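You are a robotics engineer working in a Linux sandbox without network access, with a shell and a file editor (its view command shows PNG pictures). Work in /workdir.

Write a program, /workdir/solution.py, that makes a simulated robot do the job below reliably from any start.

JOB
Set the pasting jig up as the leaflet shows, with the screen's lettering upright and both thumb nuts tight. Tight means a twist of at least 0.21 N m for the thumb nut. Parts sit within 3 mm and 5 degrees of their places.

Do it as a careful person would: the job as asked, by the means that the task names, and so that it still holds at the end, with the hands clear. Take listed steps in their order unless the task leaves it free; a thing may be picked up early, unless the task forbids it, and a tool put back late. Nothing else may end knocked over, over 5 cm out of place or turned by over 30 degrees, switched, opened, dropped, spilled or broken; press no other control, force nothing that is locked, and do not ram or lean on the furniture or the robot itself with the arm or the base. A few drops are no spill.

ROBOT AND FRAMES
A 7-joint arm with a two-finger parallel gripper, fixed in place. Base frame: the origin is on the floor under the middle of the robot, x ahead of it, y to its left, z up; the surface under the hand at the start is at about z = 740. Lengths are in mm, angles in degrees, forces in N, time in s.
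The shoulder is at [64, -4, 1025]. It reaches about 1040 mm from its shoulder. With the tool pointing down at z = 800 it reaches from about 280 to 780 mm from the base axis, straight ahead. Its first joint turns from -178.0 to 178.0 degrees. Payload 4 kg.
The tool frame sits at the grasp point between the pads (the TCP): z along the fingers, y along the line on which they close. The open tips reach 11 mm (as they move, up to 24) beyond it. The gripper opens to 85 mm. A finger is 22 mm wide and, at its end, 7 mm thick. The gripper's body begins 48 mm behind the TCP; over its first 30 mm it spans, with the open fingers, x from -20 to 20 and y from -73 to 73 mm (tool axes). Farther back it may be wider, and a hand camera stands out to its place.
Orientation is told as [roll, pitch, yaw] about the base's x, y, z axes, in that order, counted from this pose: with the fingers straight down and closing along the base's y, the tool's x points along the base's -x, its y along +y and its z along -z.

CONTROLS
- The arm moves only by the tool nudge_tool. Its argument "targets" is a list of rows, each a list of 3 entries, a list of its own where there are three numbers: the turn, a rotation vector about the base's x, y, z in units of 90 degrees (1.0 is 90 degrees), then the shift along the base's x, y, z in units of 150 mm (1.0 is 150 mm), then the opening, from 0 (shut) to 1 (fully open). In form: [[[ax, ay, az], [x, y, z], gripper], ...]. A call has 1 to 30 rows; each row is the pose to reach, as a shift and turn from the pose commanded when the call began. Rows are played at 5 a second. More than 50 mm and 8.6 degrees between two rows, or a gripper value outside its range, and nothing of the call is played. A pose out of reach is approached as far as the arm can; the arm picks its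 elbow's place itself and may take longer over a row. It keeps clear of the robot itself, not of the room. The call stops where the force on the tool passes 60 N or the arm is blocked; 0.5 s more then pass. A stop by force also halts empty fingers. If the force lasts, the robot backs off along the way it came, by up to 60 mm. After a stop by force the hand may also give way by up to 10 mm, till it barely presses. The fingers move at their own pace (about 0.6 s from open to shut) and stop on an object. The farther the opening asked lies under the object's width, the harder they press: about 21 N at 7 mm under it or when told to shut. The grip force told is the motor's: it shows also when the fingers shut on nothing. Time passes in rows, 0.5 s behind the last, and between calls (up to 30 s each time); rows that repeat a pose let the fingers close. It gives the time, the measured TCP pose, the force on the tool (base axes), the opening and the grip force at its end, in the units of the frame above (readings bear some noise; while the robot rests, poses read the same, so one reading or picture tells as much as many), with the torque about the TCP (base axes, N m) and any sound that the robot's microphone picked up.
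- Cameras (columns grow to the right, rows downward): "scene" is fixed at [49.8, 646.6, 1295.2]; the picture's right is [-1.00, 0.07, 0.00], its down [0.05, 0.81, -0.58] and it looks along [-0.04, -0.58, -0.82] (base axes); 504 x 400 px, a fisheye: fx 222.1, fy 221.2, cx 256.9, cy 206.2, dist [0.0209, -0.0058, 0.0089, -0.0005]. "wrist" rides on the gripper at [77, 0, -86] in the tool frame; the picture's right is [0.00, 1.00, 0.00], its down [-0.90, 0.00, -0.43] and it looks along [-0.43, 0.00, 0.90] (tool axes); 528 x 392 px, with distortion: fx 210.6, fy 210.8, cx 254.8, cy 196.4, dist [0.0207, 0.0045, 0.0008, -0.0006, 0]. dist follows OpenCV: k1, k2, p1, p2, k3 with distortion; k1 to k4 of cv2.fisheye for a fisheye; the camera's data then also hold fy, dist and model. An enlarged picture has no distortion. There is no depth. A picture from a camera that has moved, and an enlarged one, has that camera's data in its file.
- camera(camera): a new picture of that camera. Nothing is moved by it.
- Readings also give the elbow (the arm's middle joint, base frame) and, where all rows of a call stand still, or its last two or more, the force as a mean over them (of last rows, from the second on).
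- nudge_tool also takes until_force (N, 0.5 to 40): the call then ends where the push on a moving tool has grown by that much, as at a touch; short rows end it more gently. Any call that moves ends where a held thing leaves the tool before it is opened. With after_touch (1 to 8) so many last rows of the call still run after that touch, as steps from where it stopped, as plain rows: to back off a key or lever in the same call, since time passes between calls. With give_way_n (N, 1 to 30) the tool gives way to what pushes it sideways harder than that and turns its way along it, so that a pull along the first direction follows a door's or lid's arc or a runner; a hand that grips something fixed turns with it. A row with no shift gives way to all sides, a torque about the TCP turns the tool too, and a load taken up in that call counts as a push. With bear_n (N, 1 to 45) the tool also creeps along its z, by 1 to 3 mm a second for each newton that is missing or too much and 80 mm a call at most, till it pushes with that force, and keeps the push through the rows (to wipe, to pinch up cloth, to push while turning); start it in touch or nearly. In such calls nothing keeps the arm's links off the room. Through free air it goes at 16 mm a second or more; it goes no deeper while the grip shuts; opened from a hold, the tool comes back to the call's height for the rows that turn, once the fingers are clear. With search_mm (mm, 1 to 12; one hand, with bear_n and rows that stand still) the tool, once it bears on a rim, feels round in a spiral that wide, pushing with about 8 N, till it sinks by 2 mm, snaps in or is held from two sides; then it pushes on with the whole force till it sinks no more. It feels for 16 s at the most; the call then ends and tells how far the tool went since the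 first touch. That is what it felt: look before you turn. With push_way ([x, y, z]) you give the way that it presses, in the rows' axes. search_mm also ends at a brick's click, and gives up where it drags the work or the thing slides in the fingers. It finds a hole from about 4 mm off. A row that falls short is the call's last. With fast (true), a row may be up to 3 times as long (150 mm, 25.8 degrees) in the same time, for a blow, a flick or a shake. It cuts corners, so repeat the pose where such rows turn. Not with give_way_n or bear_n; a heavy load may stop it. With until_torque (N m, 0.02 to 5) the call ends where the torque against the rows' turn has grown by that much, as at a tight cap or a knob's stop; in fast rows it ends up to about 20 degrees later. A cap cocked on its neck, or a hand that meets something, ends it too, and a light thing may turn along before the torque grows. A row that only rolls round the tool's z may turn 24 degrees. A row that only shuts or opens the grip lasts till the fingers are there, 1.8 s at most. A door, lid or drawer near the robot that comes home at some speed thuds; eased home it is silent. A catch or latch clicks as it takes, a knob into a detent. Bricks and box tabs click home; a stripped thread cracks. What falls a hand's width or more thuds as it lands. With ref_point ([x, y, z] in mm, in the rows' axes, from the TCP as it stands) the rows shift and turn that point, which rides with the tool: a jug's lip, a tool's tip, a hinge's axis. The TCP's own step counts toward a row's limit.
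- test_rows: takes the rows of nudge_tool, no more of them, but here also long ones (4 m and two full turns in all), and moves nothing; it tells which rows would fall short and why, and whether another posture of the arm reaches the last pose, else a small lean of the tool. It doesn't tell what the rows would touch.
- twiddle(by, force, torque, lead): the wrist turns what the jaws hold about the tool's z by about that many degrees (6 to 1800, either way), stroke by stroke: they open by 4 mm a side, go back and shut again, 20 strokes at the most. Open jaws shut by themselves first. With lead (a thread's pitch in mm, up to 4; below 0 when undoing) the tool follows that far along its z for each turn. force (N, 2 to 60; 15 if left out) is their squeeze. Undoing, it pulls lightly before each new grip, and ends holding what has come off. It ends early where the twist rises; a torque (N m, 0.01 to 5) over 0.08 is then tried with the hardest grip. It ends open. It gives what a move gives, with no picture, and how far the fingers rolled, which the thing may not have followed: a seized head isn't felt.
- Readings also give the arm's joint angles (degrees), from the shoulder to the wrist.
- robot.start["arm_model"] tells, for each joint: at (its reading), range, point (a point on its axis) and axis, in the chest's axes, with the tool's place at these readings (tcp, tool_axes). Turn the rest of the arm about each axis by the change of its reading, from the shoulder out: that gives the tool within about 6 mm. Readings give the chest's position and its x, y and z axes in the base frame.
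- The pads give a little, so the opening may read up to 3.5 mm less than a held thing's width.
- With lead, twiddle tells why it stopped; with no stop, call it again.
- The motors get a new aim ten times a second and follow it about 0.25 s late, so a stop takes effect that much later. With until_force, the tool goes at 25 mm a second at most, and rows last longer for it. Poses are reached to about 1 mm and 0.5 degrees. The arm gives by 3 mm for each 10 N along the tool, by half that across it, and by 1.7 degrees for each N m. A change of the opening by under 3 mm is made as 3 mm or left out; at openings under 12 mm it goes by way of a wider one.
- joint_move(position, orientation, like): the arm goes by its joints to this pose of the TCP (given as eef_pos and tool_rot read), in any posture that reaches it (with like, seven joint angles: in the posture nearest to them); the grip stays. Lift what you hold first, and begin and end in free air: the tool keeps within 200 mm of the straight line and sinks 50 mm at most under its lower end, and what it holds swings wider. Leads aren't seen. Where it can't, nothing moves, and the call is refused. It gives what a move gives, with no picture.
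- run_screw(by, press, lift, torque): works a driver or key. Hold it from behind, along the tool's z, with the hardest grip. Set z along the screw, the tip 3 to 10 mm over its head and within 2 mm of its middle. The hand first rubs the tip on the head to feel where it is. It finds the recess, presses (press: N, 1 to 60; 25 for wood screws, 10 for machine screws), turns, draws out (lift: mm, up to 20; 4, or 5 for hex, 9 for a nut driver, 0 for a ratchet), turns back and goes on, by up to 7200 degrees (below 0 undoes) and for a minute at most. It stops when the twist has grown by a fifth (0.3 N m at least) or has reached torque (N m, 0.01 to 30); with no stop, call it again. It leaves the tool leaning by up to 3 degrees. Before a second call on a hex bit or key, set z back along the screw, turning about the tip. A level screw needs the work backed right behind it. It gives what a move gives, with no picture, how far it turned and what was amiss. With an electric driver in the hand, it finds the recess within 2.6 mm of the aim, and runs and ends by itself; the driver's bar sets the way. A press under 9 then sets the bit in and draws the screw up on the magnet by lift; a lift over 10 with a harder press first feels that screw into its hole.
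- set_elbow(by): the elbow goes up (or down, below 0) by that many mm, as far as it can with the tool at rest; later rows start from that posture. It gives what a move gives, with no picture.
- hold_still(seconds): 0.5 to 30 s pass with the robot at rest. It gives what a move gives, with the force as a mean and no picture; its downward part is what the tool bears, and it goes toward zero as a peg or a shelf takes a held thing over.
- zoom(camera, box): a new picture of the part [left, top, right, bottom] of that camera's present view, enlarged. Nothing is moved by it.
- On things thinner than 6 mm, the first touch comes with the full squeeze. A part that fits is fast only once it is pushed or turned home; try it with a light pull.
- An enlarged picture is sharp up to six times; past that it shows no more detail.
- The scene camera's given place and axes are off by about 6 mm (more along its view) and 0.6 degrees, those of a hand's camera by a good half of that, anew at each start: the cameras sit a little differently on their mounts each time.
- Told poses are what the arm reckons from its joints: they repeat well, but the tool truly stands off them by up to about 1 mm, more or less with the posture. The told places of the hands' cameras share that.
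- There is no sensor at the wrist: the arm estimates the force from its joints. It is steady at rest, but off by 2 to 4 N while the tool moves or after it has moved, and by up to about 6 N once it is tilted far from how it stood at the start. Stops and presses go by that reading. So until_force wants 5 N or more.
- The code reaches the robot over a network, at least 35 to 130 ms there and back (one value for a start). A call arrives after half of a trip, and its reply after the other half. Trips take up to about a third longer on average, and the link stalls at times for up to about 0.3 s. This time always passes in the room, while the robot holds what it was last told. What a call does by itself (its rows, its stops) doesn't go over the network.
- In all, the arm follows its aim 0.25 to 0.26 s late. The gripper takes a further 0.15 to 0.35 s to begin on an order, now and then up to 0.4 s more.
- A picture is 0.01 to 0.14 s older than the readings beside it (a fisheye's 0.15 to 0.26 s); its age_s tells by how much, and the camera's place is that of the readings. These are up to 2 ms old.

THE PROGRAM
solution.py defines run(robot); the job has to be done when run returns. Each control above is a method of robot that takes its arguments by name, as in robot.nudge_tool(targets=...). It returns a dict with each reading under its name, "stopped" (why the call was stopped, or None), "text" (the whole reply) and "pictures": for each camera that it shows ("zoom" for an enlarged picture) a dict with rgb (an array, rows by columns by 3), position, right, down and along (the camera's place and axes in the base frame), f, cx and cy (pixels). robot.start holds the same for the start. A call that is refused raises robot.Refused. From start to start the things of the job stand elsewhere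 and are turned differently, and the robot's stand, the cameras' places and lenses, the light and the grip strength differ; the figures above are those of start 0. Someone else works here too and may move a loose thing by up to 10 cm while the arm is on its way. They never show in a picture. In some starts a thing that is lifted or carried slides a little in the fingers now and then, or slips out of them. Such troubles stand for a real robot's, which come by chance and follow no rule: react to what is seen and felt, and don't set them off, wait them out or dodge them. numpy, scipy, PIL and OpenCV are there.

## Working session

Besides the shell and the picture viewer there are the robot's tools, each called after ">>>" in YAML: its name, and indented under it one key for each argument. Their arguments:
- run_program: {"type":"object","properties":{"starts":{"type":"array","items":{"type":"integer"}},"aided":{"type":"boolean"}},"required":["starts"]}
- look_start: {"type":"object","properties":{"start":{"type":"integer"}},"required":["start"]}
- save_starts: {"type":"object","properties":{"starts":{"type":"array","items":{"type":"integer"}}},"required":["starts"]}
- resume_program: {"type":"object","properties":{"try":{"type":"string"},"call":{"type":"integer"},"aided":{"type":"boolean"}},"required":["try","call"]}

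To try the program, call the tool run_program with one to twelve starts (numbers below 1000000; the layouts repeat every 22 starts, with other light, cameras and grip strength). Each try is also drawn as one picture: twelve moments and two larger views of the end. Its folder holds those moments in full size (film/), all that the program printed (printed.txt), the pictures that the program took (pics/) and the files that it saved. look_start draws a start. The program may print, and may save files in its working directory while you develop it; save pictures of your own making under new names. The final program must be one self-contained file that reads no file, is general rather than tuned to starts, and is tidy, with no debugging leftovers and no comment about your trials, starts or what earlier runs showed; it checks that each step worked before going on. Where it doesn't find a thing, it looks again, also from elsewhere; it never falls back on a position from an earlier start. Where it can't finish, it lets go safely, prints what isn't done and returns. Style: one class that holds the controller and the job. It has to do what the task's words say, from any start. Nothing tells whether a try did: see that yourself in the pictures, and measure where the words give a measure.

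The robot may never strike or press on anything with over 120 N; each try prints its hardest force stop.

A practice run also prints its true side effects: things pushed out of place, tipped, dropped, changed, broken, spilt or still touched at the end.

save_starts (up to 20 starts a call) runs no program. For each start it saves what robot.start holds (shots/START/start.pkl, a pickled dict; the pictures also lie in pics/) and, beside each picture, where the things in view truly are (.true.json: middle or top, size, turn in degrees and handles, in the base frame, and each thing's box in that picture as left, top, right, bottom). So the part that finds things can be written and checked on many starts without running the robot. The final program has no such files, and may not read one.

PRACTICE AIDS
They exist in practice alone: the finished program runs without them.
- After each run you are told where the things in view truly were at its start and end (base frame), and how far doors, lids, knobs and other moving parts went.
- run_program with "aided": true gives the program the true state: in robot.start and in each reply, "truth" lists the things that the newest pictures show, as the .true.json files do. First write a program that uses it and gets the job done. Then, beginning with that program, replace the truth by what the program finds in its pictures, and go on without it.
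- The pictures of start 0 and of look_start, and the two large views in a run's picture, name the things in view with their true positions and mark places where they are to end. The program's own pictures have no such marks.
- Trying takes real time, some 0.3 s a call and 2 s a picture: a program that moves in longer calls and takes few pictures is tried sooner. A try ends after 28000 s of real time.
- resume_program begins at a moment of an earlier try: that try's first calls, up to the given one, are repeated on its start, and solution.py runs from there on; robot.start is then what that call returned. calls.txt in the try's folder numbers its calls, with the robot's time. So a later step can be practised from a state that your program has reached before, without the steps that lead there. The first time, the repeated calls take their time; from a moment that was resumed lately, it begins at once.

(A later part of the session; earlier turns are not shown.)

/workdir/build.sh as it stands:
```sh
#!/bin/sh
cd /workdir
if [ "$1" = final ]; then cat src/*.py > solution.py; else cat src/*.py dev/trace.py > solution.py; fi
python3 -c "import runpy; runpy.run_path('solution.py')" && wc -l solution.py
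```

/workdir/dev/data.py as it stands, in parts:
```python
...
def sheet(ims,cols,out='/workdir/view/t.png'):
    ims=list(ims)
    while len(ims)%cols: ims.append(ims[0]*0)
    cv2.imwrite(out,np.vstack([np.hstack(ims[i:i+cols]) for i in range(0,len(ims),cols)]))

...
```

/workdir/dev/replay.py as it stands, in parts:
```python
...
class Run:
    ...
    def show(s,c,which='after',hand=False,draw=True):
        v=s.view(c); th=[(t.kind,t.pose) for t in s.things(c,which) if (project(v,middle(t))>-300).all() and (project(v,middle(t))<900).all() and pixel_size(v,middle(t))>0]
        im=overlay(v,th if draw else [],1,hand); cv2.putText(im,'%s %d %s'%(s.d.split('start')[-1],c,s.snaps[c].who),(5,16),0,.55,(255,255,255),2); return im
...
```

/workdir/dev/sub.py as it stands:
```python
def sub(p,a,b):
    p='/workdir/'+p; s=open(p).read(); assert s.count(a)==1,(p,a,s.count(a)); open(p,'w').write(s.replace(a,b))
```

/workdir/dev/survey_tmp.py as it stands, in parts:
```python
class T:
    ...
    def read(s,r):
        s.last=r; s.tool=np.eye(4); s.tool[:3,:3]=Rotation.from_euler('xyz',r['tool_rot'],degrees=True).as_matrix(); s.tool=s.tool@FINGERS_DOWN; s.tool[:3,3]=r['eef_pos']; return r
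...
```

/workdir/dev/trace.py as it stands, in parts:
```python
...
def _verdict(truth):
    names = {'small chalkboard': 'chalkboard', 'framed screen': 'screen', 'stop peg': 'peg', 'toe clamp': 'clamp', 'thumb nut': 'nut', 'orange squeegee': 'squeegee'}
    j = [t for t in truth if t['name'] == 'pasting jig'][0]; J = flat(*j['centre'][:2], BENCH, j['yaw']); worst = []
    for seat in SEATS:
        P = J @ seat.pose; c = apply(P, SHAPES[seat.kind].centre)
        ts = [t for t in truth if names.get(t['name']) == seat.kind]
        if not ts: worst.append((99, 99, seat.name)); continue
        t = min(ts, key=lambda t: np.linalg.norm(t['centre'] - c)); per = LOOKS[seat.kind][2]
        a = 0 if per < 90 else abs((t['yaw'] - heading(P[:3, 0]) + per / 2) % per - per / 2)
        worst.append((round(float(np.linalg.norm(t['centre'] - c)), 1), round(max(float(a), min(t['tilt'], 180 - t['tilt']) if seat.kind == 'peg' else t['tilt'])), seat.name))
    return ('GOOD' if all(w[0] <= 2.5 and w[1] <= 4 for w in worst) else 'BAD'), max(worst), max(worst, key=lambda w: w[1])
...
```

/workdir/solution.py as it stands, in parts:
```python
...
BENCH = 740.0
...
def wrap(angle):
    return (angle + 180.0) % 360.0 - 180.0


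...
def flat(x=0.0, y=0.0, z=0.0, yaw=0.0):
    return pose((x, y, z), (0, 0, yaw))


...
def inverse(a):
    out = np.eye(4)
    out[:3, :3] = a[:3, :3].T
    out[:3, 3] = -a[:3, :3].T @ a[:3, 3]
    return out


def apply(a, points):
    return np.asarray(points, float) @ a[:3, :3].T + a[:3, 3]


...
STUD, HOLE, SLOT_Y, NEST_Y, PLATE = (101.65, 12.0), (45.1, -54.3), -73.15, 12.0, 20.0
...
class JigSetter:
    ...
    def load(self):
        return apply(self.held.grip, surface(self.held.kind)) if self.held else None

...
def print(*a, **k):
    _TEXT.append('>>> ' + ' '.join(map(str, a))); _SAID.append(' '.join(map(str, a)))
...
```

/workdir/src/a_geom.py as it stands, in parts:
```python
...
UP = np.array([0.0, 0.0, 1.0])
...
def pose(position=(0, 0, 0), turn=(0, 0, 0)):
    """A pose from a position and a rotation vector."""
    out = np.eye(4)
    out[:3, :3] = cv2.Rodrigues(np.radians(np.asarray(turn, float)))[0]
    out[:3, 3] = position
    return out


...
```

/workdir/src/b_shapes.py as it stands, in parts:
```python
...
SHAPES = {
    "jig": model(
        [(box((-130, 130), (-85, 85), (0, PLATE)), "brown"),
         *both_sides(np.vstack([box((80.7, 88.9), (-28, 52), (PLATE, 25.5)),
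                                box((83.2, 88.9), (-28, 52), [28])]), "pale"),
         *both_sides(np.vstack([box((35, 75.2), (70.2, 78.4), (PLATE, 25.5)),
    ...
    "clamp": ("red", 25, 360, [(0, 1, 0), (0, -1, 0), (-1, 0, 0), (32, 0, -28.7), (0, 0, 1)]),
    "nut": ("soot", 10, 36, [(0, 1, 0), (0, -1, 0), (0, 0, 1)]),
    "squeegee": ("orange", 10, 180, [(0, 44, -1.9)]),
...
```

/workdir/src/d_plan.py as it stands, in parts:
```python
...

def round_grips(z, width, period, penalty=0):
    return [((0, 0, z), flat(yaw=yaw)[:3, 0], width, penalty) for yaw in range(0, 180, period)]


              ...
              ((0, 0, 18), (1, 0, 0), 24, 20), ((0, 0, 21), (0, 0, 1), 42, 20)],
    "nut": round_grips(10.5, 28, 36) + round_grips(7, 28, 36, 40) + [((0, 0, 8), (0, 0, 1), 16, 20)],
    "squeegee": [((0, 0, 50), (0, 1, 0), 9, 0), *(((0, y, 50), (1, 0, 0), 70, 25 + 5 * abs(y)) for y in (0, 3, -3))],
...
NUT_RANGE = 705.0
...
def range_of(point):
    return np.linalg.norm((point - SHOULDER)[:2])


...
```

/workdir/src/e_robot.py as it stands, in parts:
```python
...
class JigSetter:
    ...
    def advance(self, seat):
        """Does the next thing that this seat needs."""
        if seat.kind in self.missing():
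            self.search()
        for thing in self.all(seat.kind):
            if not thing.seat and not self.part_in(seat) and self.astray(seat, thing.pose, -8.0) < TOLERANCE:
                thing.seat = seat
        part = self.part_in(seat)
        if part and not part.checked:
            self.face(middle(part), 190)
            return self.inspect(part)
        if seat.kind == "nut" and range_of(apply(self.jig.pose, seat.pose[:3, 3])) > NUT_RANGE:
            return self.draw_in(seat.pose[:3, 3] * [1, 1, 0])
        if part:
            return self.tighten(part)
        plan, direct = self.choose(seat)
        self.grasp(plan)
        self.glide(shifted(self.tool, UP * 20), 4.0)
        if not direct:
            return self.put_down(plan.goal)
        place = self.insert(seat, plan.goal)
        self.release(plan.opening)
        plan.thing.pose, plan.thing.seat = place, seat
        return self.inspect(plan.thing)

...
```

```bash
cd /workdir && cat > dev/sqstat.py <<'EOF'
import pickle,glob,sys,numpy as np,runpy
g=runpy.run_path('/workdir/solution.py'); globals().update({k:v for k,v in g.items() if k!='print' and not k.startswith('__')})
first=True
for d in sorted(sum((glob.glob('/workdir/runs/%s*'%a) for a in sys.argv[1:]),[])):
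    L=pickle.load(open(d+'/log.pkl','rb')); T=[e[1] for e in L if e[0]=='truth' and e[1]]
    if not T: continue
    T=T[-1]; j=[t for t in T if t['name']=='pasting jig'][0]; s=[t for t in T if t['name']=='orange squeegee']
    if not s: continue
    s=s[0]
    if first: print(s); first=False
    J=flat(*j['centre'][:2],BENCH,j['yaw']); c=apply(inverse(J),s['centre'])-(0,SLOT_Y,35)
    txt=open(d+'/trace.txt').read().split('\n'); pl=[l for l in txt if 'PLAN squeegee' in l]; se=[l for l in txt if 'SEATED squeegee' in l]
    if np.abs(c).max()<20: print(d[-12:],c.round(1),'%.1f'%np.linalg.norm(c),'tilt',s['tilt'],'yaw %.1f'%wrap(2*(s['yaw']-j['yaw'])),len(pl),pl[-1][25:],'|',se[-1][27:60])
EOF
python3 dev/sqstat.py 028 029 030; cat dev/exp_sq.py | head -60
```

```text
{'name': 'orange squeegee', 'centre': [353.0, 427.0, 774.0], 'size': [70.0, 9.0, 56.0], 'yaw': -1.0, 'tilt': 2, 'foot_top_z': [746.0, 802.0]}
028_start220 [-0.7 -0.9 -1. ] 1.5 tilt 2 yaw 0.0 2 direct cost 3 w 9 tilt 8 roll -60/-57 tilt2 0 |  [0.24 0.58 1.44] 2.1 0.83/0.45
028_start223 [-0.7  2.3 -1. ] 2.6 tilt 3 yaw 0.0 1 direct cost 41 w 9 tilt 15 roll -52/-74 tilt2 15 |  [-0.33 -0.45  1.61] 2.9 0.79/0.7
028_start226 [ 0.5  1.8 -1. ] 2.1 tilt 3 yaw 0.0 1 direct cost 158 w 70 tilt 60 roll 55/30 tilt2 60 |  [1.01 1.35 1.29] 2.9 1.00/0.74
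028_start227 [ 0.   1.2 -1. ] 1.5 tilt 2 yaw 0.0 1 direct cost 67 w 9 tilt 25 roll -21/-72 tilt2 25 |  [0.04 0.77 1.19] 2.5 1.00/0.83
028_start229 [-0.7  2.1 -1. ] 2.4 tilt 2 yaw 0.0 1 direct cost 104 w 70 tilt 30 roll 32/38 tilt2 30 |  [ 0.28 -0.41  1.81] 2.8 0.98/0.6
028_start233 [-0.3 -1.9 -1. ] 2.1 tilt 3 yaw 0.0 1 direct cost 51 w 9 tilt 30 roll 117/100 tilt2 30 |  [-0.35 -2.08  0.88] 2.8 1.00/0.8
028_start234 [ 0.  -0.8 -1. ] 1.3 tilt 2 yaw 0.0 1 direct cost 55 w 9 tilt 35 roll 121/-39 tilt2 35 |  [-0.23  0.19  0.45] 1.8 0.96/0.5
028_start236 [ 1.  2. -1.] 2.5 tilt 2 yaw 0.0 1 direct cost 50 w 9 tilt 20 roll -45/-61 tilt2 20 |  [ 0.54 -0.4   1.17] 2.3 1.00/0.8
028_start238 [ 1.  -0.8 -1. ] 1.6 tilt 2 yaw 0.0 1 direct cost 56 w 9 tilt 20 roll -20/-47 tilt2 20 |  [-0.13  0.47  1.23] 1.9 0.96/0.4
028_start239 [-1.   2.2 -1. ] 2.6 tilt 3 yaw 0.0 1 direct cost 1 w 9 tilt 0 roll -67/73 tilt2 0 |  [ 0.04 -0.35  1.24] 2.7 0.99/0.7
028_start240 [ 0.  -0.8 -1. ] 1.3 tilt 2 yaw 0.0 2 direct cost 3 w 9 tilt 9 roll -59/-56 tilt2 0 |  [-0.17 -3.7   1.13] 2.6 1.00/0.8
028_start241 [-0.7 -1.1 -1. ] 1.6 tilt 2 yaw 0.0 1 direct cost 3 w 9 tilt 0 roll -37/-88 tilt2 0 |  [0.1  0.5  1.46] 2.0 0.80/0.48
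029_start243 [ 0.  -0.4 -1. ] 1.1 tilt 2 yaw 0.0 1 direct cost 38 w 9 tilt 15 roll -37/-62 tilt2 15 |  [ 0.42 -0.01  0.32] 1.6 0.78/0.5
029_start244 [ 0.   2.2 -1. ] 2.4 tilt 2 yaw 0.0 1 direct cost 3 w 9 tilt 0 roll -85/69 tilt2 0 |  [-0.01  0.35  0.47] 1.9 1.00/0.7
029_start247 [-0.   1.4 -1. ] 1.8 tilt 3 yaw 0.0 2 direct cost 130 w 70 tilt 18 roll -109/40 tilt2 70 |  [-0.22 -0.58  0.36] 2.3 1.00/0.7
029_start250 [-0.7  1.1 -1. ] 1.7 tilt 2 yaw 0.0 1 direct cost 33 w 9 tilt 10 roll -41/-72 tilt2 10 |  [-0.    0.11  0.48] 1.9 1.00/0.7
029_start252 [ 0.   1.2 -1. ] 1.5 tilt 2 yaw 0.0 2 direct cost 3 w 9 tilt 0 roll -53/-58 tilt2 0 |  [-0.04  0.26  0.76] 1.9 1.00/0.7
029_start253 [ 0.   1.2 -1. ] 1.5 tilt 3 yaw 0.0 3 direct cost 9 w 9 tilt 13 roll -42/-47 tilt2 10 |  [-0.59  0.87  0.45] 2.5 1.00/0.8
029_start254 [ 0.   1.2 -1. ] 1.5 tilt 2 yaw 0.0 2 direct cost 3 w 9 tilt 9 roll -33/-39 tilt2 0 |  [0.03 1.21 0.79] 2.0 1.00/0.85
029_start259 [-0.5 -1.2 -1. ] 1.6 tilt 2 yaw 0.0 2 direct cost 0 w 9 tilt 0 roll -59/-59 tilt2 0 |  [-0.19  0.07  0.38] 1.5 0.83/0.5
029_start261 [ 0.   2.2 -1. ] 2.4 tilt 2 yaw 0.0 1 direct cost 1 w 9 tilt 0 roll -67/73 tilt2 0 |  [-0.35 -0.62  0.51] 1.9 1.00/0.7
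029_start263 [-0.7  1.7 -1. ] 2.1 tilt 2 yaw 0.0 2 direct cost 4 w 9 tilt 0 roll -36/91 tilt2 0 |  [-0.77 -1.17  0.65] 2.1 1.00/0.7
030_start243 [ 0.  1. -1.] 1.4 tilt 2 yaw 0.0 2 direct cost 124 w 70 tilt 13 roll -43/68 tilt2 75 |  [0.5  0.14 0.39] 1.9 1.00/0.89
030_start244 [-1.   2.2 -1. ] 2.6 tilt 3 yaw 0.0 1 direct cost 3 w 9 tilt 0 roll -85/69 tilt2 0 |  [-0.44 -0.14  0.61] 2.6 1.00/0.7
030_start250 [-0.7  1.1 -1. ] 1.7 tilt 2 yaw 0.0 1 direct cost 33 w 9 tilt 10 roll -41/-72 tilt2 10 |  [-0.15  0.34  0.32] 1.7 1.00/0.5
030_start261 [ 0.   1.2 -1. ] 1.5 tilt 2 yaw 0.0 2 direct cost 5 w 9 tilt 9 roll 75/73 tilt2 0 |  [ 0.29 -0.44  0.41] 1.8 1.00/0.7
030_start264 [ 1.   2.2 -1. ] 2.6 tilt 3 yaw 0.0 1 direct cost 39 w 9 tilt 15 roll -41/-64 tilt2 15 |  [ 0.56 -0.56  0.48] 2.4 1.00/0.8
030_start267 [ 0.5  0.9 -1. ] 1.4 tilt 3 yaw 0.0 2 direct cost 13 w 9 tilt 11 roll -71/-70 tilt2 5 |  [ 0.11 -0.28  0.93] 2.1 0.77/0.6
030_start270 [ 0.8  1.6 -1. ] 2.0 tilt 2 yaw 0.0 1 direct cost 164 w 70 tilt 55 roll 54/27 tilt2 55 |  [ 0.83 -1.53  1.  ] 1.8 1.00/0.7
030_start278 [ 0.  -0.8 -1. ] 1.3 tilt 2 yaw 0.0 1 direct cost 55 w 9 tilt 30 roll 123/-40 tilt2 30 |  [0.7  0.05 0.42] 1.9 0.82/0.52
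030_start282 [ 1.  -0.8 -1. ] 1.6 tilt 2 yaw 0.0 1 direct cost 55 w 9 tilt 20 roll -20/-47 tilt2 20 |  [0.54 2.43 0.48] 1.3 0.82/0.40

def _exp(s):
    global AT_SLOT_SIDE
    s.survey(); seat = SEATS[-1]; rng = np.random.default_rng(int(s.jig.pose[0, 3] * 10))
    variants = [(1.0, 2.5), (0.0, 0.0), (1.5, 2.5), (0.5, 3.0), (1.2, 1.5), (1.8, 3.5)]
    order = [0] + list(rng.permutation(6)) + list(rng.permutation(6)); out = []
    for i, k in enumerate(order):
        AT_SLOT_SIDE = pose((0, variants[k][0], 0), (-variants[k][1], 0, 0))
        def step():
            if 'squeegee' in s.missing(): s.search()
            t = s.all('squeegee')[0]; t.seat = None; s.tried = []
            plan, direct = s.choose(seat)
            s.grasp(plan); s.glide(shifted(s.tool, UP * 20), 4.0)
            c0 = s.calls
            place = s.insert(seat, plan.goal); s.release(plan.opening); t.pose, t.seat = place, seat
            ok = s.attempt(s.inspect, t)
            tr = [e[1] for e in _LOG if e[0] == 'truth'][-1]; q = [x for x in tr if 'orange' in x['name']][0]
            out.append('%d:%d%s' % (k, q['tilt'], '' if ok else '!'))
            _p(s, 'RESULT', k, q['tilt'], ok, 'w', plan.width)
        if not s.attempt(step): out.append('%d:X' % k)
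    del _SAID[:]; _SAID.append(' '.join(out))
JigSetter.run = _exp
```

View /workdir/runs/030_start244/film.png

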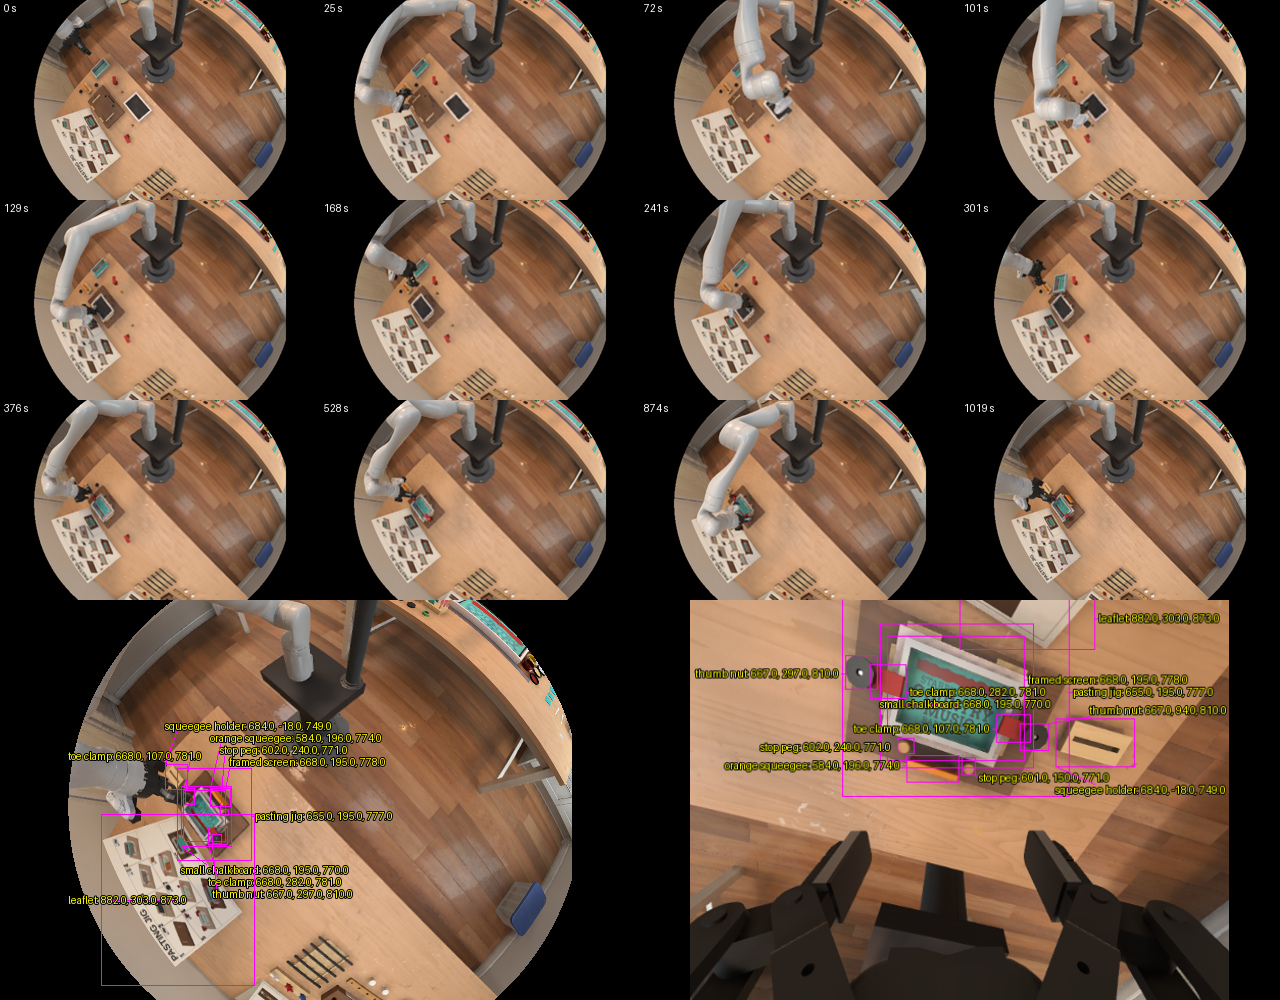

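```bash
cd /workdir && export OMP_NUM_THREADS=1 && python3 dev/replay.py 030_start273 433r 433 460r 460 540r 540 2>&1 | tail -3; python3 - <<'EOF'
exec(open('/workdir/dev/replay.py').read().split("if __name__")[0])
r=Run('030_start273')
for c in (341,411,433,439,460,491,540):
    if c in r.snaps:
        print(c,[ (t['centre'],t['yaw'],t['tilt'],t['size'],t['foot_top_z']) for t in r.snaps[c].truth if t['name']=='thumb nut'])
EOF
```

```text
341 []
411 []
433 [([351.0, 305.0, 754.0], -119.0, 90, [29.0, 28.0, 16.0], [734.0, 773.0]), ([266.0, 506.0, 810.0], -31.0, 0, [29.0, 28.0, 16.0], [802.0, 818.0])]
439 [([351.0, 305.0, 754.0], -119.0, 90, [29.0, 28.0, 16.0], [734.0, 773.0]), ([266.0, 506.0, 810.0], -31.0, 0, [29.0, 28.0, 16.0], [802.0, 818.0])]
460 [([144.0, 475.0, 754.0], -60.0, 90, [29.0, 28.0, 16.0], [734.0, 773.0]), ([266.0, 506.0, 810.0], -31.0, 0, [29.0, 28.0, 16.0], [802.0, 818.0])]
491 [([53.0, 556.0, 754.0], -30.0, 90, [29.0, 28.0, 16.0], [734.0, 773.0]), ([266.0, 506.0, 810.0], -31.0, 0, [29.0, 28.0, 16.0], [802.0, 818.0])]
540 [([61.0, 554.0, 754.0], 0.0, 90, [29.0, 28.0, 16.0], [734.0, 773.0]), ([266.0, 506.0, 810.0], -31.0, 0, [29.0, 28.0, 16.0], [802.0, 818.0])]
```

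View /workdir/view/t.png

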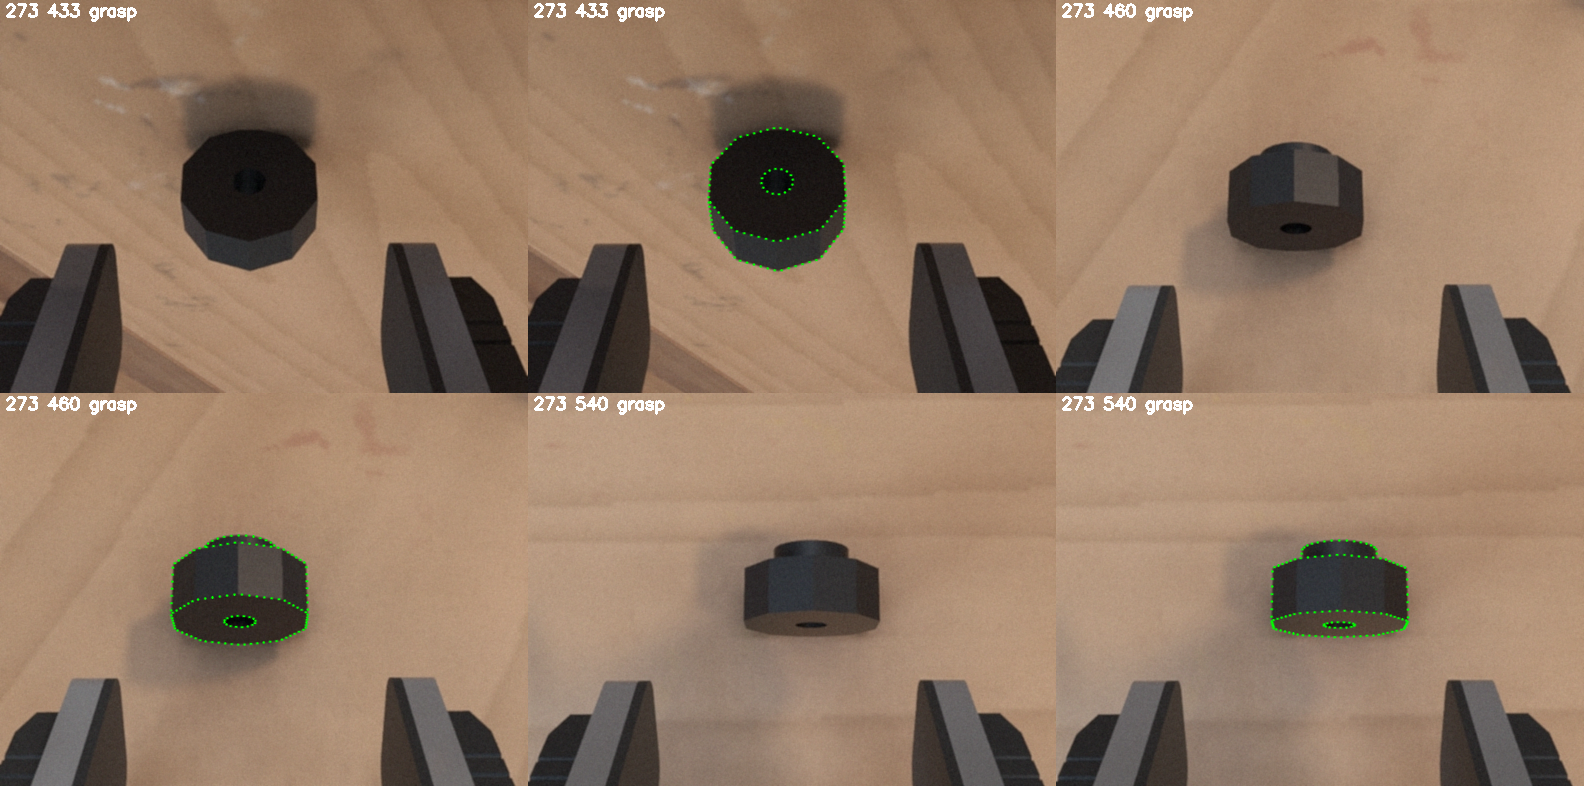

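```bash
cd /workdir && export OMP_NUM_THREADS=1 && python3 - <<'EOF'
exec(open('dev/sub.py').read())
sub('src/b_shapes.py','''[(0, 1, 0), (0, -1, 0), (0, 0, 1)]),''','''[(1, 0, 0), (-1, 0, 0), (0, 0, 1)]),''')
sub('src/d_plan.py','''def round_grips(z, width, period, penalty=0):
    return [((0, 0, z), flat(yaw=yaw)[:3, 0], width, penalty) for yaw in range(0, 180, period)]''','''def round_grips(z, width, period, first=0, penalty=0):
    return [((0, 0, z), flat(yaw=yaw)[:3, 0], width, penalty) for yaw in range(first, 180, period)]''')
sub('src/d_plan.py','''    "nut": round_grips(10.5, 28, 36) + round_grips(7, 28, 36, 40) + [((0, 0, 8), (0, 0, 1), 16, 20)],''','''    "nut": [*round_grips(10.5, 28, 36), *round_grips(10.5, 29, 36, 18, 20), *round_grips(7, 29, 36, 18, 40),
            ((0, 0, 8), (0, 0, 1), 16, 20)],''')
sub('src/e_robot.py','''range_of(apply(self.jig.pose, seat.pose[:3, 3])) > NUT_RANGE:''','''range_of(apply(self.jig.pose, seat.pose[:3, 3])) > NUT_RANGE + (15 if part else 0):''')
sub('dev/trace.py',"c = apply(P, SHAPES[seat.kind].centre)","c = apply(P, SHAPES[seat.kind].centre) - UP * (seat.kind == 'squeegee')")
EOF
./build.sh; (timeout 550 python3 dev/t24.py nut 1 16 > /tmp/a.txt &) ; timeout 550 python3 dev/t24.py nut 2 16; sleep 5; cat /tmp/a.txt; grep -h "DRAWN" runs/02[89]*/trace.txt runs/030*/trace.txt
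```

```text
1773 solution.py
8 (1, 0, 0) [560. 459.] range 678 2s  direct(c90 w29 t49/40)
18 (1, 0, 0) [ 346. -385.] range 479 4s  direct(c106 w29 t25/65)
15 (-1, 0, 0) [365. 435.] range 531 1s  direct(c85 w29 t39/50)
11 (1, 0, 0) [562. 501.] range 709 360s  NONE
9 (-1, 0, 0) [571. 438.] range 673 3s  direct(c91 w29 t59/30)
1 [-0. -0. -1.] [744.   3.] range 684 1s  direct(c6 w28 t0/0)
3 [-0. -0. -1.] [638.  10.] range 577 1s  direct(c5 w28 t0/0)
12 [-0. -0. -1.] [ 570. -483.] range 702 1s  direct(c10 w28 t4/4)
0 (0, 0, 1) [505. 388.] range 590 36s  staged(c117 w29 t19/70) direct(c93 w29 t24/65)
10 (0, 0, 1) [574. 581.] range 776 184s  staged(c143 w29 t19/70) direct(c88 w29 t24/65)
8 [-0. -0. -1.] [404. 469.] range 581 1s  direct(c5 w28 t0/0)
18 (-1, 0, 0) [ 459. -578.] range 702 212s  staged(c26 w16 t4/4) direct(c97 w29 t25/65)
[228  320]  DRAWN [-17.63 -35.11  -0.15   0.12  -0.12 -15.13]
[212  312]  DRAWN [-2.17 -8.43 -0.38  0.01 -0.09 -3.31]
[242  366]  DRAWN [-13.75  -3.17  -0.64   0.03  -0.05  -0.68]
[257  385]  DRAWN [-14.25  -3.29   0.03   0.04  -0.14  -0.87]
[314  582]  DRAWN [ -3.13 -12.65   0.07   0.12  -0.09  -5.07]
[248  363]  DRAWN [ 0.19 -3.85 -0.15  0.03 -0.07 -1.33]
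[298  458]  DRAWN [ -7.56 -10.49   0.12   0.14  -0.13  -4.18]
[333  529]  DRAWN [-18.57 -36.94  -0.26   0.06  -0.07 -16.39]
```

```bash
cd /workdir && ./build.sh && ls view | head -30; python3 - <<'EOF'
exec(open('/workdir/dev/replay.py').read().split("if __name__")[0])
ims=[]
for d in ('030_start273','030_start282'):
    r=Run(d); c=[c for c,n in r.snaps.items() if n.who=='find_leaflet'][0]; ims.append(r.show(c,draw=False))
sheet(ims,2)
EOF
```

```text
1773 solution.py
layouts.txt
sc0.png
sc12.png
sc18.png
sc6.png
t.png
t_clamp.png
t_leaflet.png
t_peg.png
t_squeegee.png
z.png
z1.png
z2.png
z3.png
z4.png
```

>>> run_program:
  starts: [283,284,285,286,287,288,289,290,291,292,293,294]
  aided: true

```text
start 283: the program ran to its end; ended at 851 s after 380 calls; force stops 0; side effects: none; picture: runs/031_start283/film.png
truly, at the start (base frame, mm): pasting jig middle [605.0, 145.0, 777.0], turned -90.0 degrees; small chalkboard middle [414.0, 320.0, 750.0], turned -86.0 degrees; framed screen middle [444.0, -47.0, 754.0], turned 88.0 degrees; toe clamp middle [530.0, 413.0, 761.0], turned 26.0 degrees; stop peg middle [683.0, 363.0, 765.0], turned 140.0 degrees; toe clamp middle [602.0, 439.0, 761.0], turned 126.0 degrees; stop peg middle [719.0, 427.0, 765.0], turned -120.0 degrees; orange squeegee middle [651.0, -62.0, 773.0], turned -73.0 degrees; thumb nut middle [719.0, -130.0, 748.0], turned -103.0 degrees; thumb nut middle [544.0, -108.0, 748.0], turned 24.0 degrees; squeegee holder middle [651.0, -62.0, 749.0], turned -73.0 degrees
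truly, at the end (base frame, mm): pasting jig middle [605.0, 145.0, 777.0], turned -90.0 degrees; small chalkboard middle [617.0, 145.0, 770.0], turned -90.0 degrees; framed screen middle [618.0, 146.0, 778.0], turned -90.0 degrees; toe clamp middle [616.0, 58.0, 781.0], turned 90.0 degrees; stop peg middle [551.0, 100.0, 771.0], turned 149.0 degrees; toe clamp middle [618.0, 233.0, 781.0], turned -90.0 degrees; stop peg middle [551.0, 190.0, 771.0], turned -149.0 degrees; orange squeegee middle [534.0, 145.0, 774.0], turned 90.0 degrees; thumb nut middle [617.0, 43.0, 810.0], turned 171.0 degrees; thumb nut middle [617.0, 246.0, 810.0], turned -18.0 degrees; squeegee holder middle [651.0, -62.0, 749.0], turned -73.0 degrees; leaflet middle [864.0, 121.0, 873.0], turned -86.0 degrees

real 998 cpu 47 GOOD (2.1, 4, 'squeegee') (2.1, 4, 'squeegee')

start 284: the program ran to its end; ended at 905 s after 413 calls; force stops 0; side effects: none; picture: runs/031_start284/film.png
truly, at the start (base frame, mm): pasting jig middle [355.0, 505.0, 777.0], turned 0.0 degrees; small chalkboard middle [288.0, 325.0, 750.0], turned 14.0 degrees; framed screen middle [542.0, 329.0, 754.0], turned -96.0 degrees; toe clamp middle [101.0, 435.0, 761.0], turned 97.0 degrees; stop peg middle [155.0, 671.0, 765.0], turned -80.0 degrees; toe clamp middle [151.0, 610.0, 761.0], turned 161.0 degrees; stop peg middle [156.0, 434.0, 765.0], turned -38.0 degrees; orange squeegee middle [568.0, 536.0, 773.0], turned -6.0 degrees; thumb nut middle [543.0, 458.0, 748.0], turned 46.0 degrees; thumb nut middle [338.0, 629.0, 748.0], turned -79.0 degrees; spacer strip middle [-290.0, 515.0, 756.0], turned 0.0 degrees; spacer strip middle [-290.0, 554.0, 756.0], turned 0.0 degrees;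 spacer strip middle [-290.0, 593.0, 756.0], turned 0.0 degrees; strip rest middle [-290.0, 593.0, 746.0], turned 0.0 degrees; spacer strip middle [-290.0, 632.0, 756.0], turned 0.0 degrees; white star middle [-220.0, 745.0, 773.0], turned 0.0 degrees
truly, at the end (base frame, mm): pasting jig middle [355.0, 505.0, 777.0], turned 0.0 degrees; small chalkboard middle [355.0, 517.0, 770.0], turned 0.0 degrees; framed screen middle [355.0, 517.0, 778.0], turned 1.0 degrees; toe clamp middle [268.0, 517.0, 781.0], turned 0.0 degrees; stop peg middle [310.0, 450.0, 771.0], turned -75.0 degrees; toe clamp middle [443.0, 517.0, 781.0], turned -180.0 degrees; stop peg middle [400.0, 451.0, 771.0], turned -35.0 degrees; orange squeegee middle [355.0, 434.0, 774.0], turned -180.0 degrees; thumb nut middle [456.0, 517.0, 810.0], turned 3.0 degrees; thumb nut middle [253.0, 517.0, 810.0], turned -102.0 degrees; squeegee holder middle [568.0, 536.0, 749.0], turned -6.0 degrees; leaflet middle [413.0, 786.0, 873.0], turned 8.0 degrees
it found no way there; nothing moved; the nut is not where it was
real 1119 cpu 72 GOOD (2.1, 4, 'squeegee') (2.1, 4, 'squeegee')

start 285: the program ran to its end; ended at 876 s after 384 calls; force stops 0; side effects: none; picture: runs/031_start285/film.png
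truly, at the start (base frame, mm): pasting jig middle [467.0, 389.0, 777.0], turned -45.0 degrees; small chalkboard middle [239.0, 366.0, 750.0], turned -48.0 degrees; framed screen middle [483.0, 109.0, 754.0], turned -39.0 degrees; toe clamp middle [220.0, 626.0, 761.0], turned -108.0 degrees; stop peg middle [339.0, 632.0, 765.0], turned -1.0 degrees; toe clamp middle [338.0, 553.0, 761.0], turned 158.0 degrees; stop peg middle [560.0, 506.0, 765.0], turned 159.0 degrees; orange squeegee middle [568.0, 200.0, 773.0], turned -15.0 degrees; thumb nut middle [697.0, 236.0, 748.0], turned 89.0 degrees; thumb nut middle [287.0, 234.0, 748.0], turned -98.0 degrees; squeegee holder middle [568.0, 200.0, 749.0], turned -15.0 degrees
truly, at the end (base frame, mm): pasting jig middle [467.0, 389.0, 777.0], turned -45.0 degrees; small chalkboard middle [475.0, 398.0, 770.0], turned 135.0 degrees; framed screen middle [476.0, 398.0, 778.0], turned -45.0 degrees; toe clamp middle [537.0, 335.0, 781.0], turned 135.0 degrees; stop peg middle [461.0, 319.0, 771.0], turned 54.0 degrees; toe clamp middle [413.0, 460.0, 781.0], turned -45.0 degrees; stop peg middle [397.0, 383.0, 771.0], turned 166.0 degrees; orange squeegee middle [415.0, 336.0, 774.0], turned -45.0 degrees; thumb nut middle [404.0, 469.0, 810.0], turned 30.0 degrees; thumb nut middle [547.0, 326.0, 810.0], turned 171.0 degrees; squeegee holder middle [568.0, 200.0, 749.0], turned -15.0 degrees; leaflet middle [678.0, 580.0, 873.0], turned -41.0 degrees

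real 1042 cpu 49 GOOD (1.3, 2, 'squeegee') (1.3, 2, 'squeegee')

start 286: the program ran to its end; ended at 999 s after 457 calls; force stops 0; side effects: none; picture: runs/031_start286/film.png
truly, at the start (base frame, mm): pasting jig middle [355.0, 505.0, 777.0], turned 0.0 degrees; small chalkboard middle [208.0, 318.0, 750.0], turned 154.0 degrees; framed screen middle [470.0, 304.0, 754.0], turned -91.0 degrees; toe clamp middle [65.0, 451.0, 761.0], turned -173.0 degrees; toe clamp middle [19.0, 393.0, 761.0], turned 102.0 degrees; orange squeegee middle [608.0, 533.0, 773.0], turned 7.0 degrees; thumb nut middle [364.0, 290.0, 748.0], turned -20.0 degrees; thumb nut middle [601.0, 328.0, 748.0], turned 107.0 degrees; squeegee holder middle [608.0, 533.0, 749.0], turned 7.0 degrees
truly, at the end (base frame, mm): pasting jig middle [355.0, 505.0, 777.0], turned 0.0 degrees; small chalkboard middle [355.0, 518.0, 770.0], turned 0.0 degrees; framed screen middle [355.0, 518.0, 778.0], turned 0.0 degrees; toe clamp middle [443.0, 517.0, 781.0], turned 180.0 degrees; stop peg middle [311.0, 451.0, 771.0], turned -34.0 degrees; toe clamp middle [268.0, 518.0, 781.0], turned 0.0 degrees; stop peg middle [401.0, 451.0, 771.0], turned 60.0 degrees; orange squeegee middle [355.0, 434.0, 774.0], turned 0.0 degrees; thumb nut middle [457.0, 517.0, 810.0], turned -71.0 degrees; thumb nut middle [254.0, 517.0, 810.0], turned 65.0 degrees; leaflet middle [271.0, 781.0, 873.0], turned -10.0 degrees; squeegee holder middle [608.0, 533.0, 749.0], turned 7.0 degrees
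the squeegee does not sit in its place; the squeegee does not sit in its place
real 1165 cpu 81 GOOD (2.1, 3, 'squeegee') (2.1, 3, 'squeegee')

start 287: the program ran to its end; ended at 852 s after 380 calls; force stops 0; side effects: none; picture: runs/031_start287/film.png
truly, at the start (base frame, mm): pasting jig middle [643.0, 141.0, 777.0], turned -45.0 degrees; small chalkboard middle [418.0, 128.0, 750.0], turned -43.0 degrees; framed screen middle [601.0, -75.0, 754.0], turned -3.0 degrees; toe clamp middle [588.0, 373.0, 761.0], turned -108.0 degrees; stop peg middle [307.0, 262.0, 765.0], turned -78.0 degrees; toe clamp middle [518.0, 302.0, 761.0], turned -107.0 degrees; stop peg middle [476.0, 256.0, 765.0], turned -140.0 degrees; orange squeegee middle [826.0, -31.0, 773.0], turned -36.0 degrees; thumb nut middle [752.0, -120.0, 748.0], turned 33.0 degrees; thumb nut middle [822.0, 73.0, 748.0], turned -105.0 degrees; spacer strip middle [194.0, 605.0, 756.0], turned -45.0 degrees; spacer strip middle [222.0, 632.0, 756.0], turned -45.0 degrees; spacer strip middle [250.0, 660.0, 756.0], turned -45.0 degrees; strip rest middle [250.0, 660.0, 746.0], turned -45.0 degrees
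truly, at the end (base frame, mm): pasting jig middle [643.0, 140.0, 777.0], turned -46.0 degrees; small chalkboard middle [652.0, 149.0, 770.0], turned -45.0 degrees; framed screen middle [652.0, 149.0, 778.0], turned -45.0 degrees; toe clamp middle [713.0, 86.0, 781.0], turned 134.0 degrees; stop peg middle [636.0, 70.0, 771.0], turned -124.0 degrees; toe clamp middle [589.0, 211.0, 781.0], turned -45.0 degrees; stop peg middle [573.0, 135.0, 771.0], turned 172.0 degrees; orange squeegee middle [590.0, 88.0, 774.0], turned -46.0 degrees; thumb nut middle [722.0, 76.0, 810.0], turned 69.0 degrees; thumb nut middle [580.0, 221.0, 810.0], turned -154.0 degrees; squeegee holder middle [826.0, -31.0, 749.0], turned -36.0 degrees; leaflet middle [867.0, 331.0, 873.0], turned -50.0 degrees

real 1016 cpu 50 GOOD (2.1, 1, 'left toe clamp') (1.2, 2, 'squeegee')

start 288: the program ran to its end; ended at 886 s after 397 calls; force stops 0; side effects: none; picture: runs/031_start288/film.png
truly, at the start (base frame, mm): pasting jig middle [655.0, 195.0, 777.0], turned -90.0 degrees; small chalkboard middle [483.0, 359.0, 750.0], turned 88.0 degrees; framed screen middle [507.0, -61.0, 754.0], turned -179.0 degrees; toe clamp middle [480.0, 116.0, 761.0], turned -122.0 degrees; stop peg middle [590.0, 425.0, 765.0], turned 29.0 degrees; toe clamp middle [671.0, 466.0, 761.0], turned 73.0 degrees; stop peg middle [495.0, 210.0, 765.0], turned 118.0 degrees; orange squeegee middle [684.0, -18.0, 773.0], turned -86.0 degrees; thumb nut middle [749.0, -52.0, 748.0], turned -8.0 degrees; thumb nut middle [610.0, 21.0, 748.0], turned -101.0 degrees; squeegee holder middle [684.0, -18.0, 749.0], turned -86.0 degrees
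truly, at the end (base frame, mm): pasting jig middle [655.0, 195.0, 777.0], turned -90.0 degrees; small chalkboard middle [668.0, 195.0, 770.0], turned 90.0 degrees; framed screen middle [668.0, 195.0, 778.0], turned -90.0 degrees; toe clamp middle [667.0, 107.0, 781.0], turned 90.0 degrees; stop peg middle [601.0, 240.0, 771.0], turned -66.0 degrees; toe clamp middle [668.0, 282.0, 781.0], turned -89.0 degrees; stop peg middle [601.0, 151.0, 771.0], turned 130.0 degrees; orange squeegee middle [584.0, 195.0, 774.0], turned 90.0 degrees; thumb nut middle [668.0, 297.0, 810.0], turned -55.0 degrees; thumb nut middle [667.0, 94.0, 810.0], turned -154.0 degrees; squeegee holder middle [684.0, -18.0, 749.0], turned -86.0 degrees; leaflet middle [882.0, 303.0, 873.0], turned -96.0 degrees
the nut slipped out of the fingers
real 1068 cpu 67 GOOD (2.1, 2, 'squeegee') (2.1, 2, 'squeegee')

start 289: the program ran to its end; ended at 894 s after 389 calls; force stops 0; side effects: none; picture: runs/031_start289/film.png
truly, at the start (base frame, mm): pasting jig middle [596.0, 228.0, 777.0], turned 138.0 degrees; small chalkboard middle [381.0, 143.0, 750.0], turned -34.0 degrees; framed screen middle [578.0, -11.0, 754.0], turned -40.0 degrees; toe clamp middle [409.0, 294.0, 761.0], turned -138.0 degrees; stop peg middle [346.0, 345.0, 765.0], turned 69.0 degrees; toe clamp middle [463.0, 37.0, 761.0], turned 0.0 degrees; stop peg middle [493.0, 444.0, 765.0], turned -80.0 degrees; orange squeegee middle [812.0, 43.0, 773.0], turned -44.0 degrees; thumb nut middle [661.0, -94.0, 748.0], turned 43.0 degrees; thumb nut middle [794.0, -31.0, 748.0], turned 111.0 degrees
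truly, at the end (base frame, mm): pasting jig middle [596.0, 228.0, 777.0], turned 138.0 degrees; small chalkboard middle [588.0, 220.0, 770.0], turned -41.0 degrees; framed screen middle [588.0, 220.0, 778.0], turned 139.0 degrees; toe clamp middle [654.0, 162.0, 781.0], turned 138.0 degrees; stop peg middle [666.0, 239.0, 771.0], turned -62.0 degrees; toe clamp middle [522.0, 276.0, 781.0], turned -41.0 degrees; stop peg middle [598.0, 299.0, 771.0], turned 152.0 degrees; orange squeegee middle [644.0, 282.0, 774.0], turned -42.0 degrees; thumb nut middle [512.0, 287.0, 810.0], turned 133.0 degrees; thumb nut middle [664.0, 152.0, 810.0], turned 69.0 degrees; leaflet middle [730.0, 425.0, 873.0], turned -36.0 degrees; squeegee holder middle [812.0, 43.0, 749.0], turned -44.0 degrees
the squeegee does not sit in its place
real 1073 cpu 67 GOOD (1.8, 1, 'right toe clamp') (1.0, 2, 'squeegee')

start 290: the program ran to its end; ended at 925 s after 408 calls; force stops 0; side effects: none; picture: runs/031_start290/film.png
truly, at the start (base frame, mm): pasting jig middle [455.0, 505.0, 777.0], turned 0.0 degrees; small chalkboard middle [341.0, 332.0, 750.0], turned -1.0 degrees; framed screen middle [679.0, 320.0, 754.0], turned 13.0 degrees; toe clamp middle [148.0, 452.0, 761.0], turned -137.0 degrees; stop peg middle [254.0, 443.0, 765.0], turned -156.0 degrees; toe clamp middle [207.0, 336.0, 761.0], turned 148.0 degrees; stop peg middle [112.0, 545.0, 765.0], turned -128.0 degrees; orange squeegee middle [679.0, 478.0, 773.0], turned -1.0 degrees; thumb nut middle [524.0, 390.0, 748.0], turned -166.0 degrees; thumb nut middle [745.0, 614.0, 748.0], turned 164.0 degrees
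truly, at the end (base frame, mm): pasting jig middle [447.0, 498.0, 777.0], turned -2.0 degrees; small chalkboard middle [448.0, 511.0, 770.0], turned -2.0 degrees; framed screen middle [448.0, 511.0, 778.0], turned -2.0 degrees; toe clamp middle [534.0, 508.0, 781.0], turned 178.0 degrees; stop peg middle [490.0, 443.0, 771.0], turned -160.0 degrees; toe clamp middle [360.0, 513.0, 781.0], turned -2.0 degrees; stop peg middle [400.0, 446.0, 771.0], turned -134.0 degrees; orange squeegee middle [445.0, 427.0, 774.0], turned 178.0 degrees; thumb nut middle [549.0, 507.0, 810.0], turned 144.0 degrees; thumb nut middle [346.0, 513.0, 810.0], turned 149.0 degrees; leaflet middle [461.0, 758.0, 873.0], turned -7.0 degrees; squeegee holder middle [679.0, 478.0, 749.0], turned -1.0 degrees

real 1113 cpu 52 GOOD (2.2, 3, 'squeegee') (2.2, 3, 'squeegee')

start 291: the program ran to its end; ended at 923 s after 402 calls; force stops 0; side effects: none; picture: runs/031_start291/film.png
truly, at the start (base frame, mm): pasting jig middle [355.0, 605.0, 777.0], turned 0.0 degrees; small chalkboard middle [233.0, 421.0, 750.0], turned 2.0 degrees; framed screen middle [423.0, 415.0, 754.0], turned -22.0 degrees; toe clamp middle [22.0, 692.0, 761.0], turned 78.0 degrees; stop peg middle [144.0, 524.0, 765.0], turned 107.0 degrees; toe clamp middle [96.0, 437.0, 761.0], turned -135.0 degrees; stop peg middle [107.0, 590.0, 765.0], turned -28.0 degrees; orange squeegee middle [605.0, 614.0, 773.0], turned 20.0 degrees; thumb nut middle [606.0, 398.0, 748.0], turned -79.0 degrees; thumb nut middle [566.0, 518.0, 748.0], turned -8.0 degrees
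truly, at the end (base frame, mm): pasting jig middle [347.0, 588.0, 777.0], turned -8.0 degrees; small chalkboard middle [349.0, 600.0, 770.0], turned -8.0 degrees; framed screen middle [350.0, 600.0, 778.0], turned -8.0 degrees; toe clamp middle [263.0, 612.0, 781.0], turned -8.0 degrees; stop peg middle [295.0, 540.0, 771.0], turned 108.0 degrees; toe clamp middle [435.0, 587.0, 781.0], turned 173.0 degrees; stop peg middle [385.0, 528.0, 771.0], turned -39.0 degrees; orange squeegee middle [338.0, 514.0, 774.0], turned 172.0 degrees; thumb nut middle [450.0, 586.0, 810.0], turned -110.0 degrees; thumb nut middle [248.0, 613.0, 810.0], turned -52.0 degrees; squeegee holder middle [605.0, 614.0, 749.0], turned 20.0 degrees; leaflet middle [278.0, 888.0, 873.0], turned 4.0 degrees

real 1093 cpu 54 GOOD (2.0, 3, 'squeegee') (2.0, 3, 'squeegee')

start 292: the program ran to its end; ended at 957 s after 423 calls; force stops 0; side effects: none; picture: runs/031_start292/film.png
truly, at the start (base frame, mm): pasting jig middle [405.0, 605.0, 777.0], turned 0.0 degrees; small chalkboard middle [290.0, 431.0, 750.0], turned -2.0 degrees; framed screen middle [590.0, 429.0, 754.0], turned 92.0 degrees; toe clamp middle [71.0, 567.0, 761.0], turned -91.0 degrees; stop peg middle [151.0, 593.0, 765.0], turned -46.0 degrees; toe clamp middle [221.0, 561.0, 761.0], turned -44.0 degrees; stop peg middle [234.0, 631.0, 765.0], turned -134.0 degrees; orange squeegee middle [649.0, 685.0, 773.0], turned 0.0 degrees; thumb nut middle [689.0, 564.0, 748.0], turned 16.0 degrees; thumb nut middle [443.0, 419.0, 748.0], turned -162.0 degrees
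truly, at the end (base frame, mm): pasting jig middle [395.0, 565.0, 777.0], turned -17.0 degrees; small chalkboard middle [399.0, 577.0, 770.0], turned -16.0 degrees; framed screen middle [399.0, 577.0, 778.0], turned -16.0 degrees; toe clamp middle [482.0, 551.0, 781.0], turned 164.0 degrees; stop peg middle [337.0, 526.0, 771.0], turned -72.0 degrees; toe clamp middle [315.0, 602.0, 781.0], turned -17.0 degrees; stop peg middle [423.0, 500.0, 771.0], turned -140.0 degrees; orange squeegee middle [376.0, 496.0, 774.0], turned -17.0 degrees; thumb nut middle [302.0, 605.0, 810.0], turned 60.0 degrees; thumb nut middle [496.0, 547.0, 810.0], turned 168.0 degrees; leaflet middle [388.0, 849.0, 873.0], turned 6.0 degrees; squeegee holder middle [649.0, 685.0, 749.0], turned 0.0 degrees

real 1129 cpu 51 BAD (2.6, 3, 'squeegee') (2.6, 3, 'squeegee')

start 293: the program ran to its end; ended at 917 s after 423 calls; force stops 0; side effects: none; picture: runs/031_start293/film.png
truly, at the start (base frame, mm): pasting jig middle [355.0, 555.0, 777.0], turned 0.0 degrees; small chalkboard middle [211.0, 391.0, 750.0], turned -1.0 degrees; framed screen middle [567.0, 359.0, 754.0], turned -164.0 degrees; toe clamp middle [427.0, 399.0, 761.0], turned 3.0 degrees; stop peg middle [57.0, 585.0, 765.0], turned -168.0 degrees; toe clamp middle [24.0, 508.0, 761.0], turned 80.0 degrees; stop peg middle [171.0, 596.0, 765.0], turned -162.0 degrees; orange squeegee middle [600.0, 629.0, 773.0], turned 32.0 degrees; thumb nut middle [343.0, 334.0, 748.0], turned -147.0 degrees; thumb nut middle [597.0, 525.0, 748.0], turned -73.0 degrees; leaflet middle [278.0, 774.0, 873.0], turned -2.0 degrees; spacer strip middle [-290.0, 565.0, 756.0], turned 0.0 degrees
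truly, at the end (base frame, mm): pasting jig middle [355.0, 555.0, 777.0], turned 0.0 degrees; small chalkboard middle [355.0, 568.0, 770.0], turned 0.0 degrees; framed screen middle [355.0, 568.0, 778.0], turned 0.0 degrees; toe clamp middle [442.0, 567.0, 781.0], turned -180.0 degrees; stop peg middle [310.0, 501.0, 771.0], turned -171.0 degrees; toe clamp middle [268.0, 568.0, 781.0], turned 0.0 degrees; stop peg middle [400.0, 501.0, 771.0], turned -166.0 degrees; orange squeegee middle [355.0, 484.0, 774.0], turned 0.0 degrees; thumb nut middle [456.0, 567.0, 810.0], turned -173.0 degrees; thumb nut middle [253.0, 567.0, 810.0], turned -147.0 degrees; leaflet middle [278.0, 774.0, 873.0], turned -2.0 degrees
the squeegee does not sit in its place
real 1095 cpu 64 GOOD (2.1, 3, 'squeegee') (2.1, 3, 'squeegee')

start 294: the program ran to its end; ended at 940 s after 415 calls; force stops 0; side effects: none; picture: runs/031_start294/film.png
truly, at the start (base frame, mm): pasting jig middle [305.0, 605.0, 777.0], turned 0.0 degrees; small chalkboard middle [119.0, 410.0, 750.0], turned -175.0 degrees; framed screen middle [387.0, 411.0, 754.0], turned -138.0 degrees; toe clamp middle [-7.0, 658.0, 761.0], turned -90.0 degrees; stop peg middle [114.0, 567.0, 765.0], turned 8.0 degrees; toe clamp middle [71.0, 676.0, 761.0], turned -14.0 degrees; stop peg middle [138.0, 661.0, 765.0], turned -18.0 degrees; orange squeegee middle [516.0, 593.0, 773.0], turned 14.0 degrees; thumb nut middle [562.0, 410.0, 748.0], turned 87.0 degrees; thumb nut middle [525.0, 514.0, 748.0], turned -174.0 degrees
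truly, at the end (base frame, mm): pasting jig middle [305.0, 601.0, 777.0], turned -1.0 degrees; small chalkboard middle [305.0, 614.0, 770.0], turned 179.0 degrees; framed screen middle [305.0, 614.0, 778.0], turned -1.0 degrees; toe clamp middle [392.0, 611.0, 781.0], turned -180.0 degrees; stop peg middle [260.0, 547.0, 771.0], turned 11.0 degrees; toe clamp middle [217.0, 614.0, 781.0], turned -1.0 degrees; stop peg middle [349.0, 547.0, 771.0], turned -8.0 degrees; orange squeegee middle [304.0, 529.0, 774.0], turned -1.0 degrees; thumb nut middle [406.0, 612.0, 810.0], turned 70.0 degrees; thumb nut middle [203.0, 614.0, 810.0], turned 141.0 degrees; squeegee holder middle [516.0, 593.0, 749.0], turned 14.0 degrees; leaflet middle [321.0, 888.0, 873.0], turned 5.0 degrees
the fingers did not get round the chalkboard
real 1129 cpu 56 GOOD (1.2, 2, 'squeegee') (1.2, 2, 'squeegee')
```

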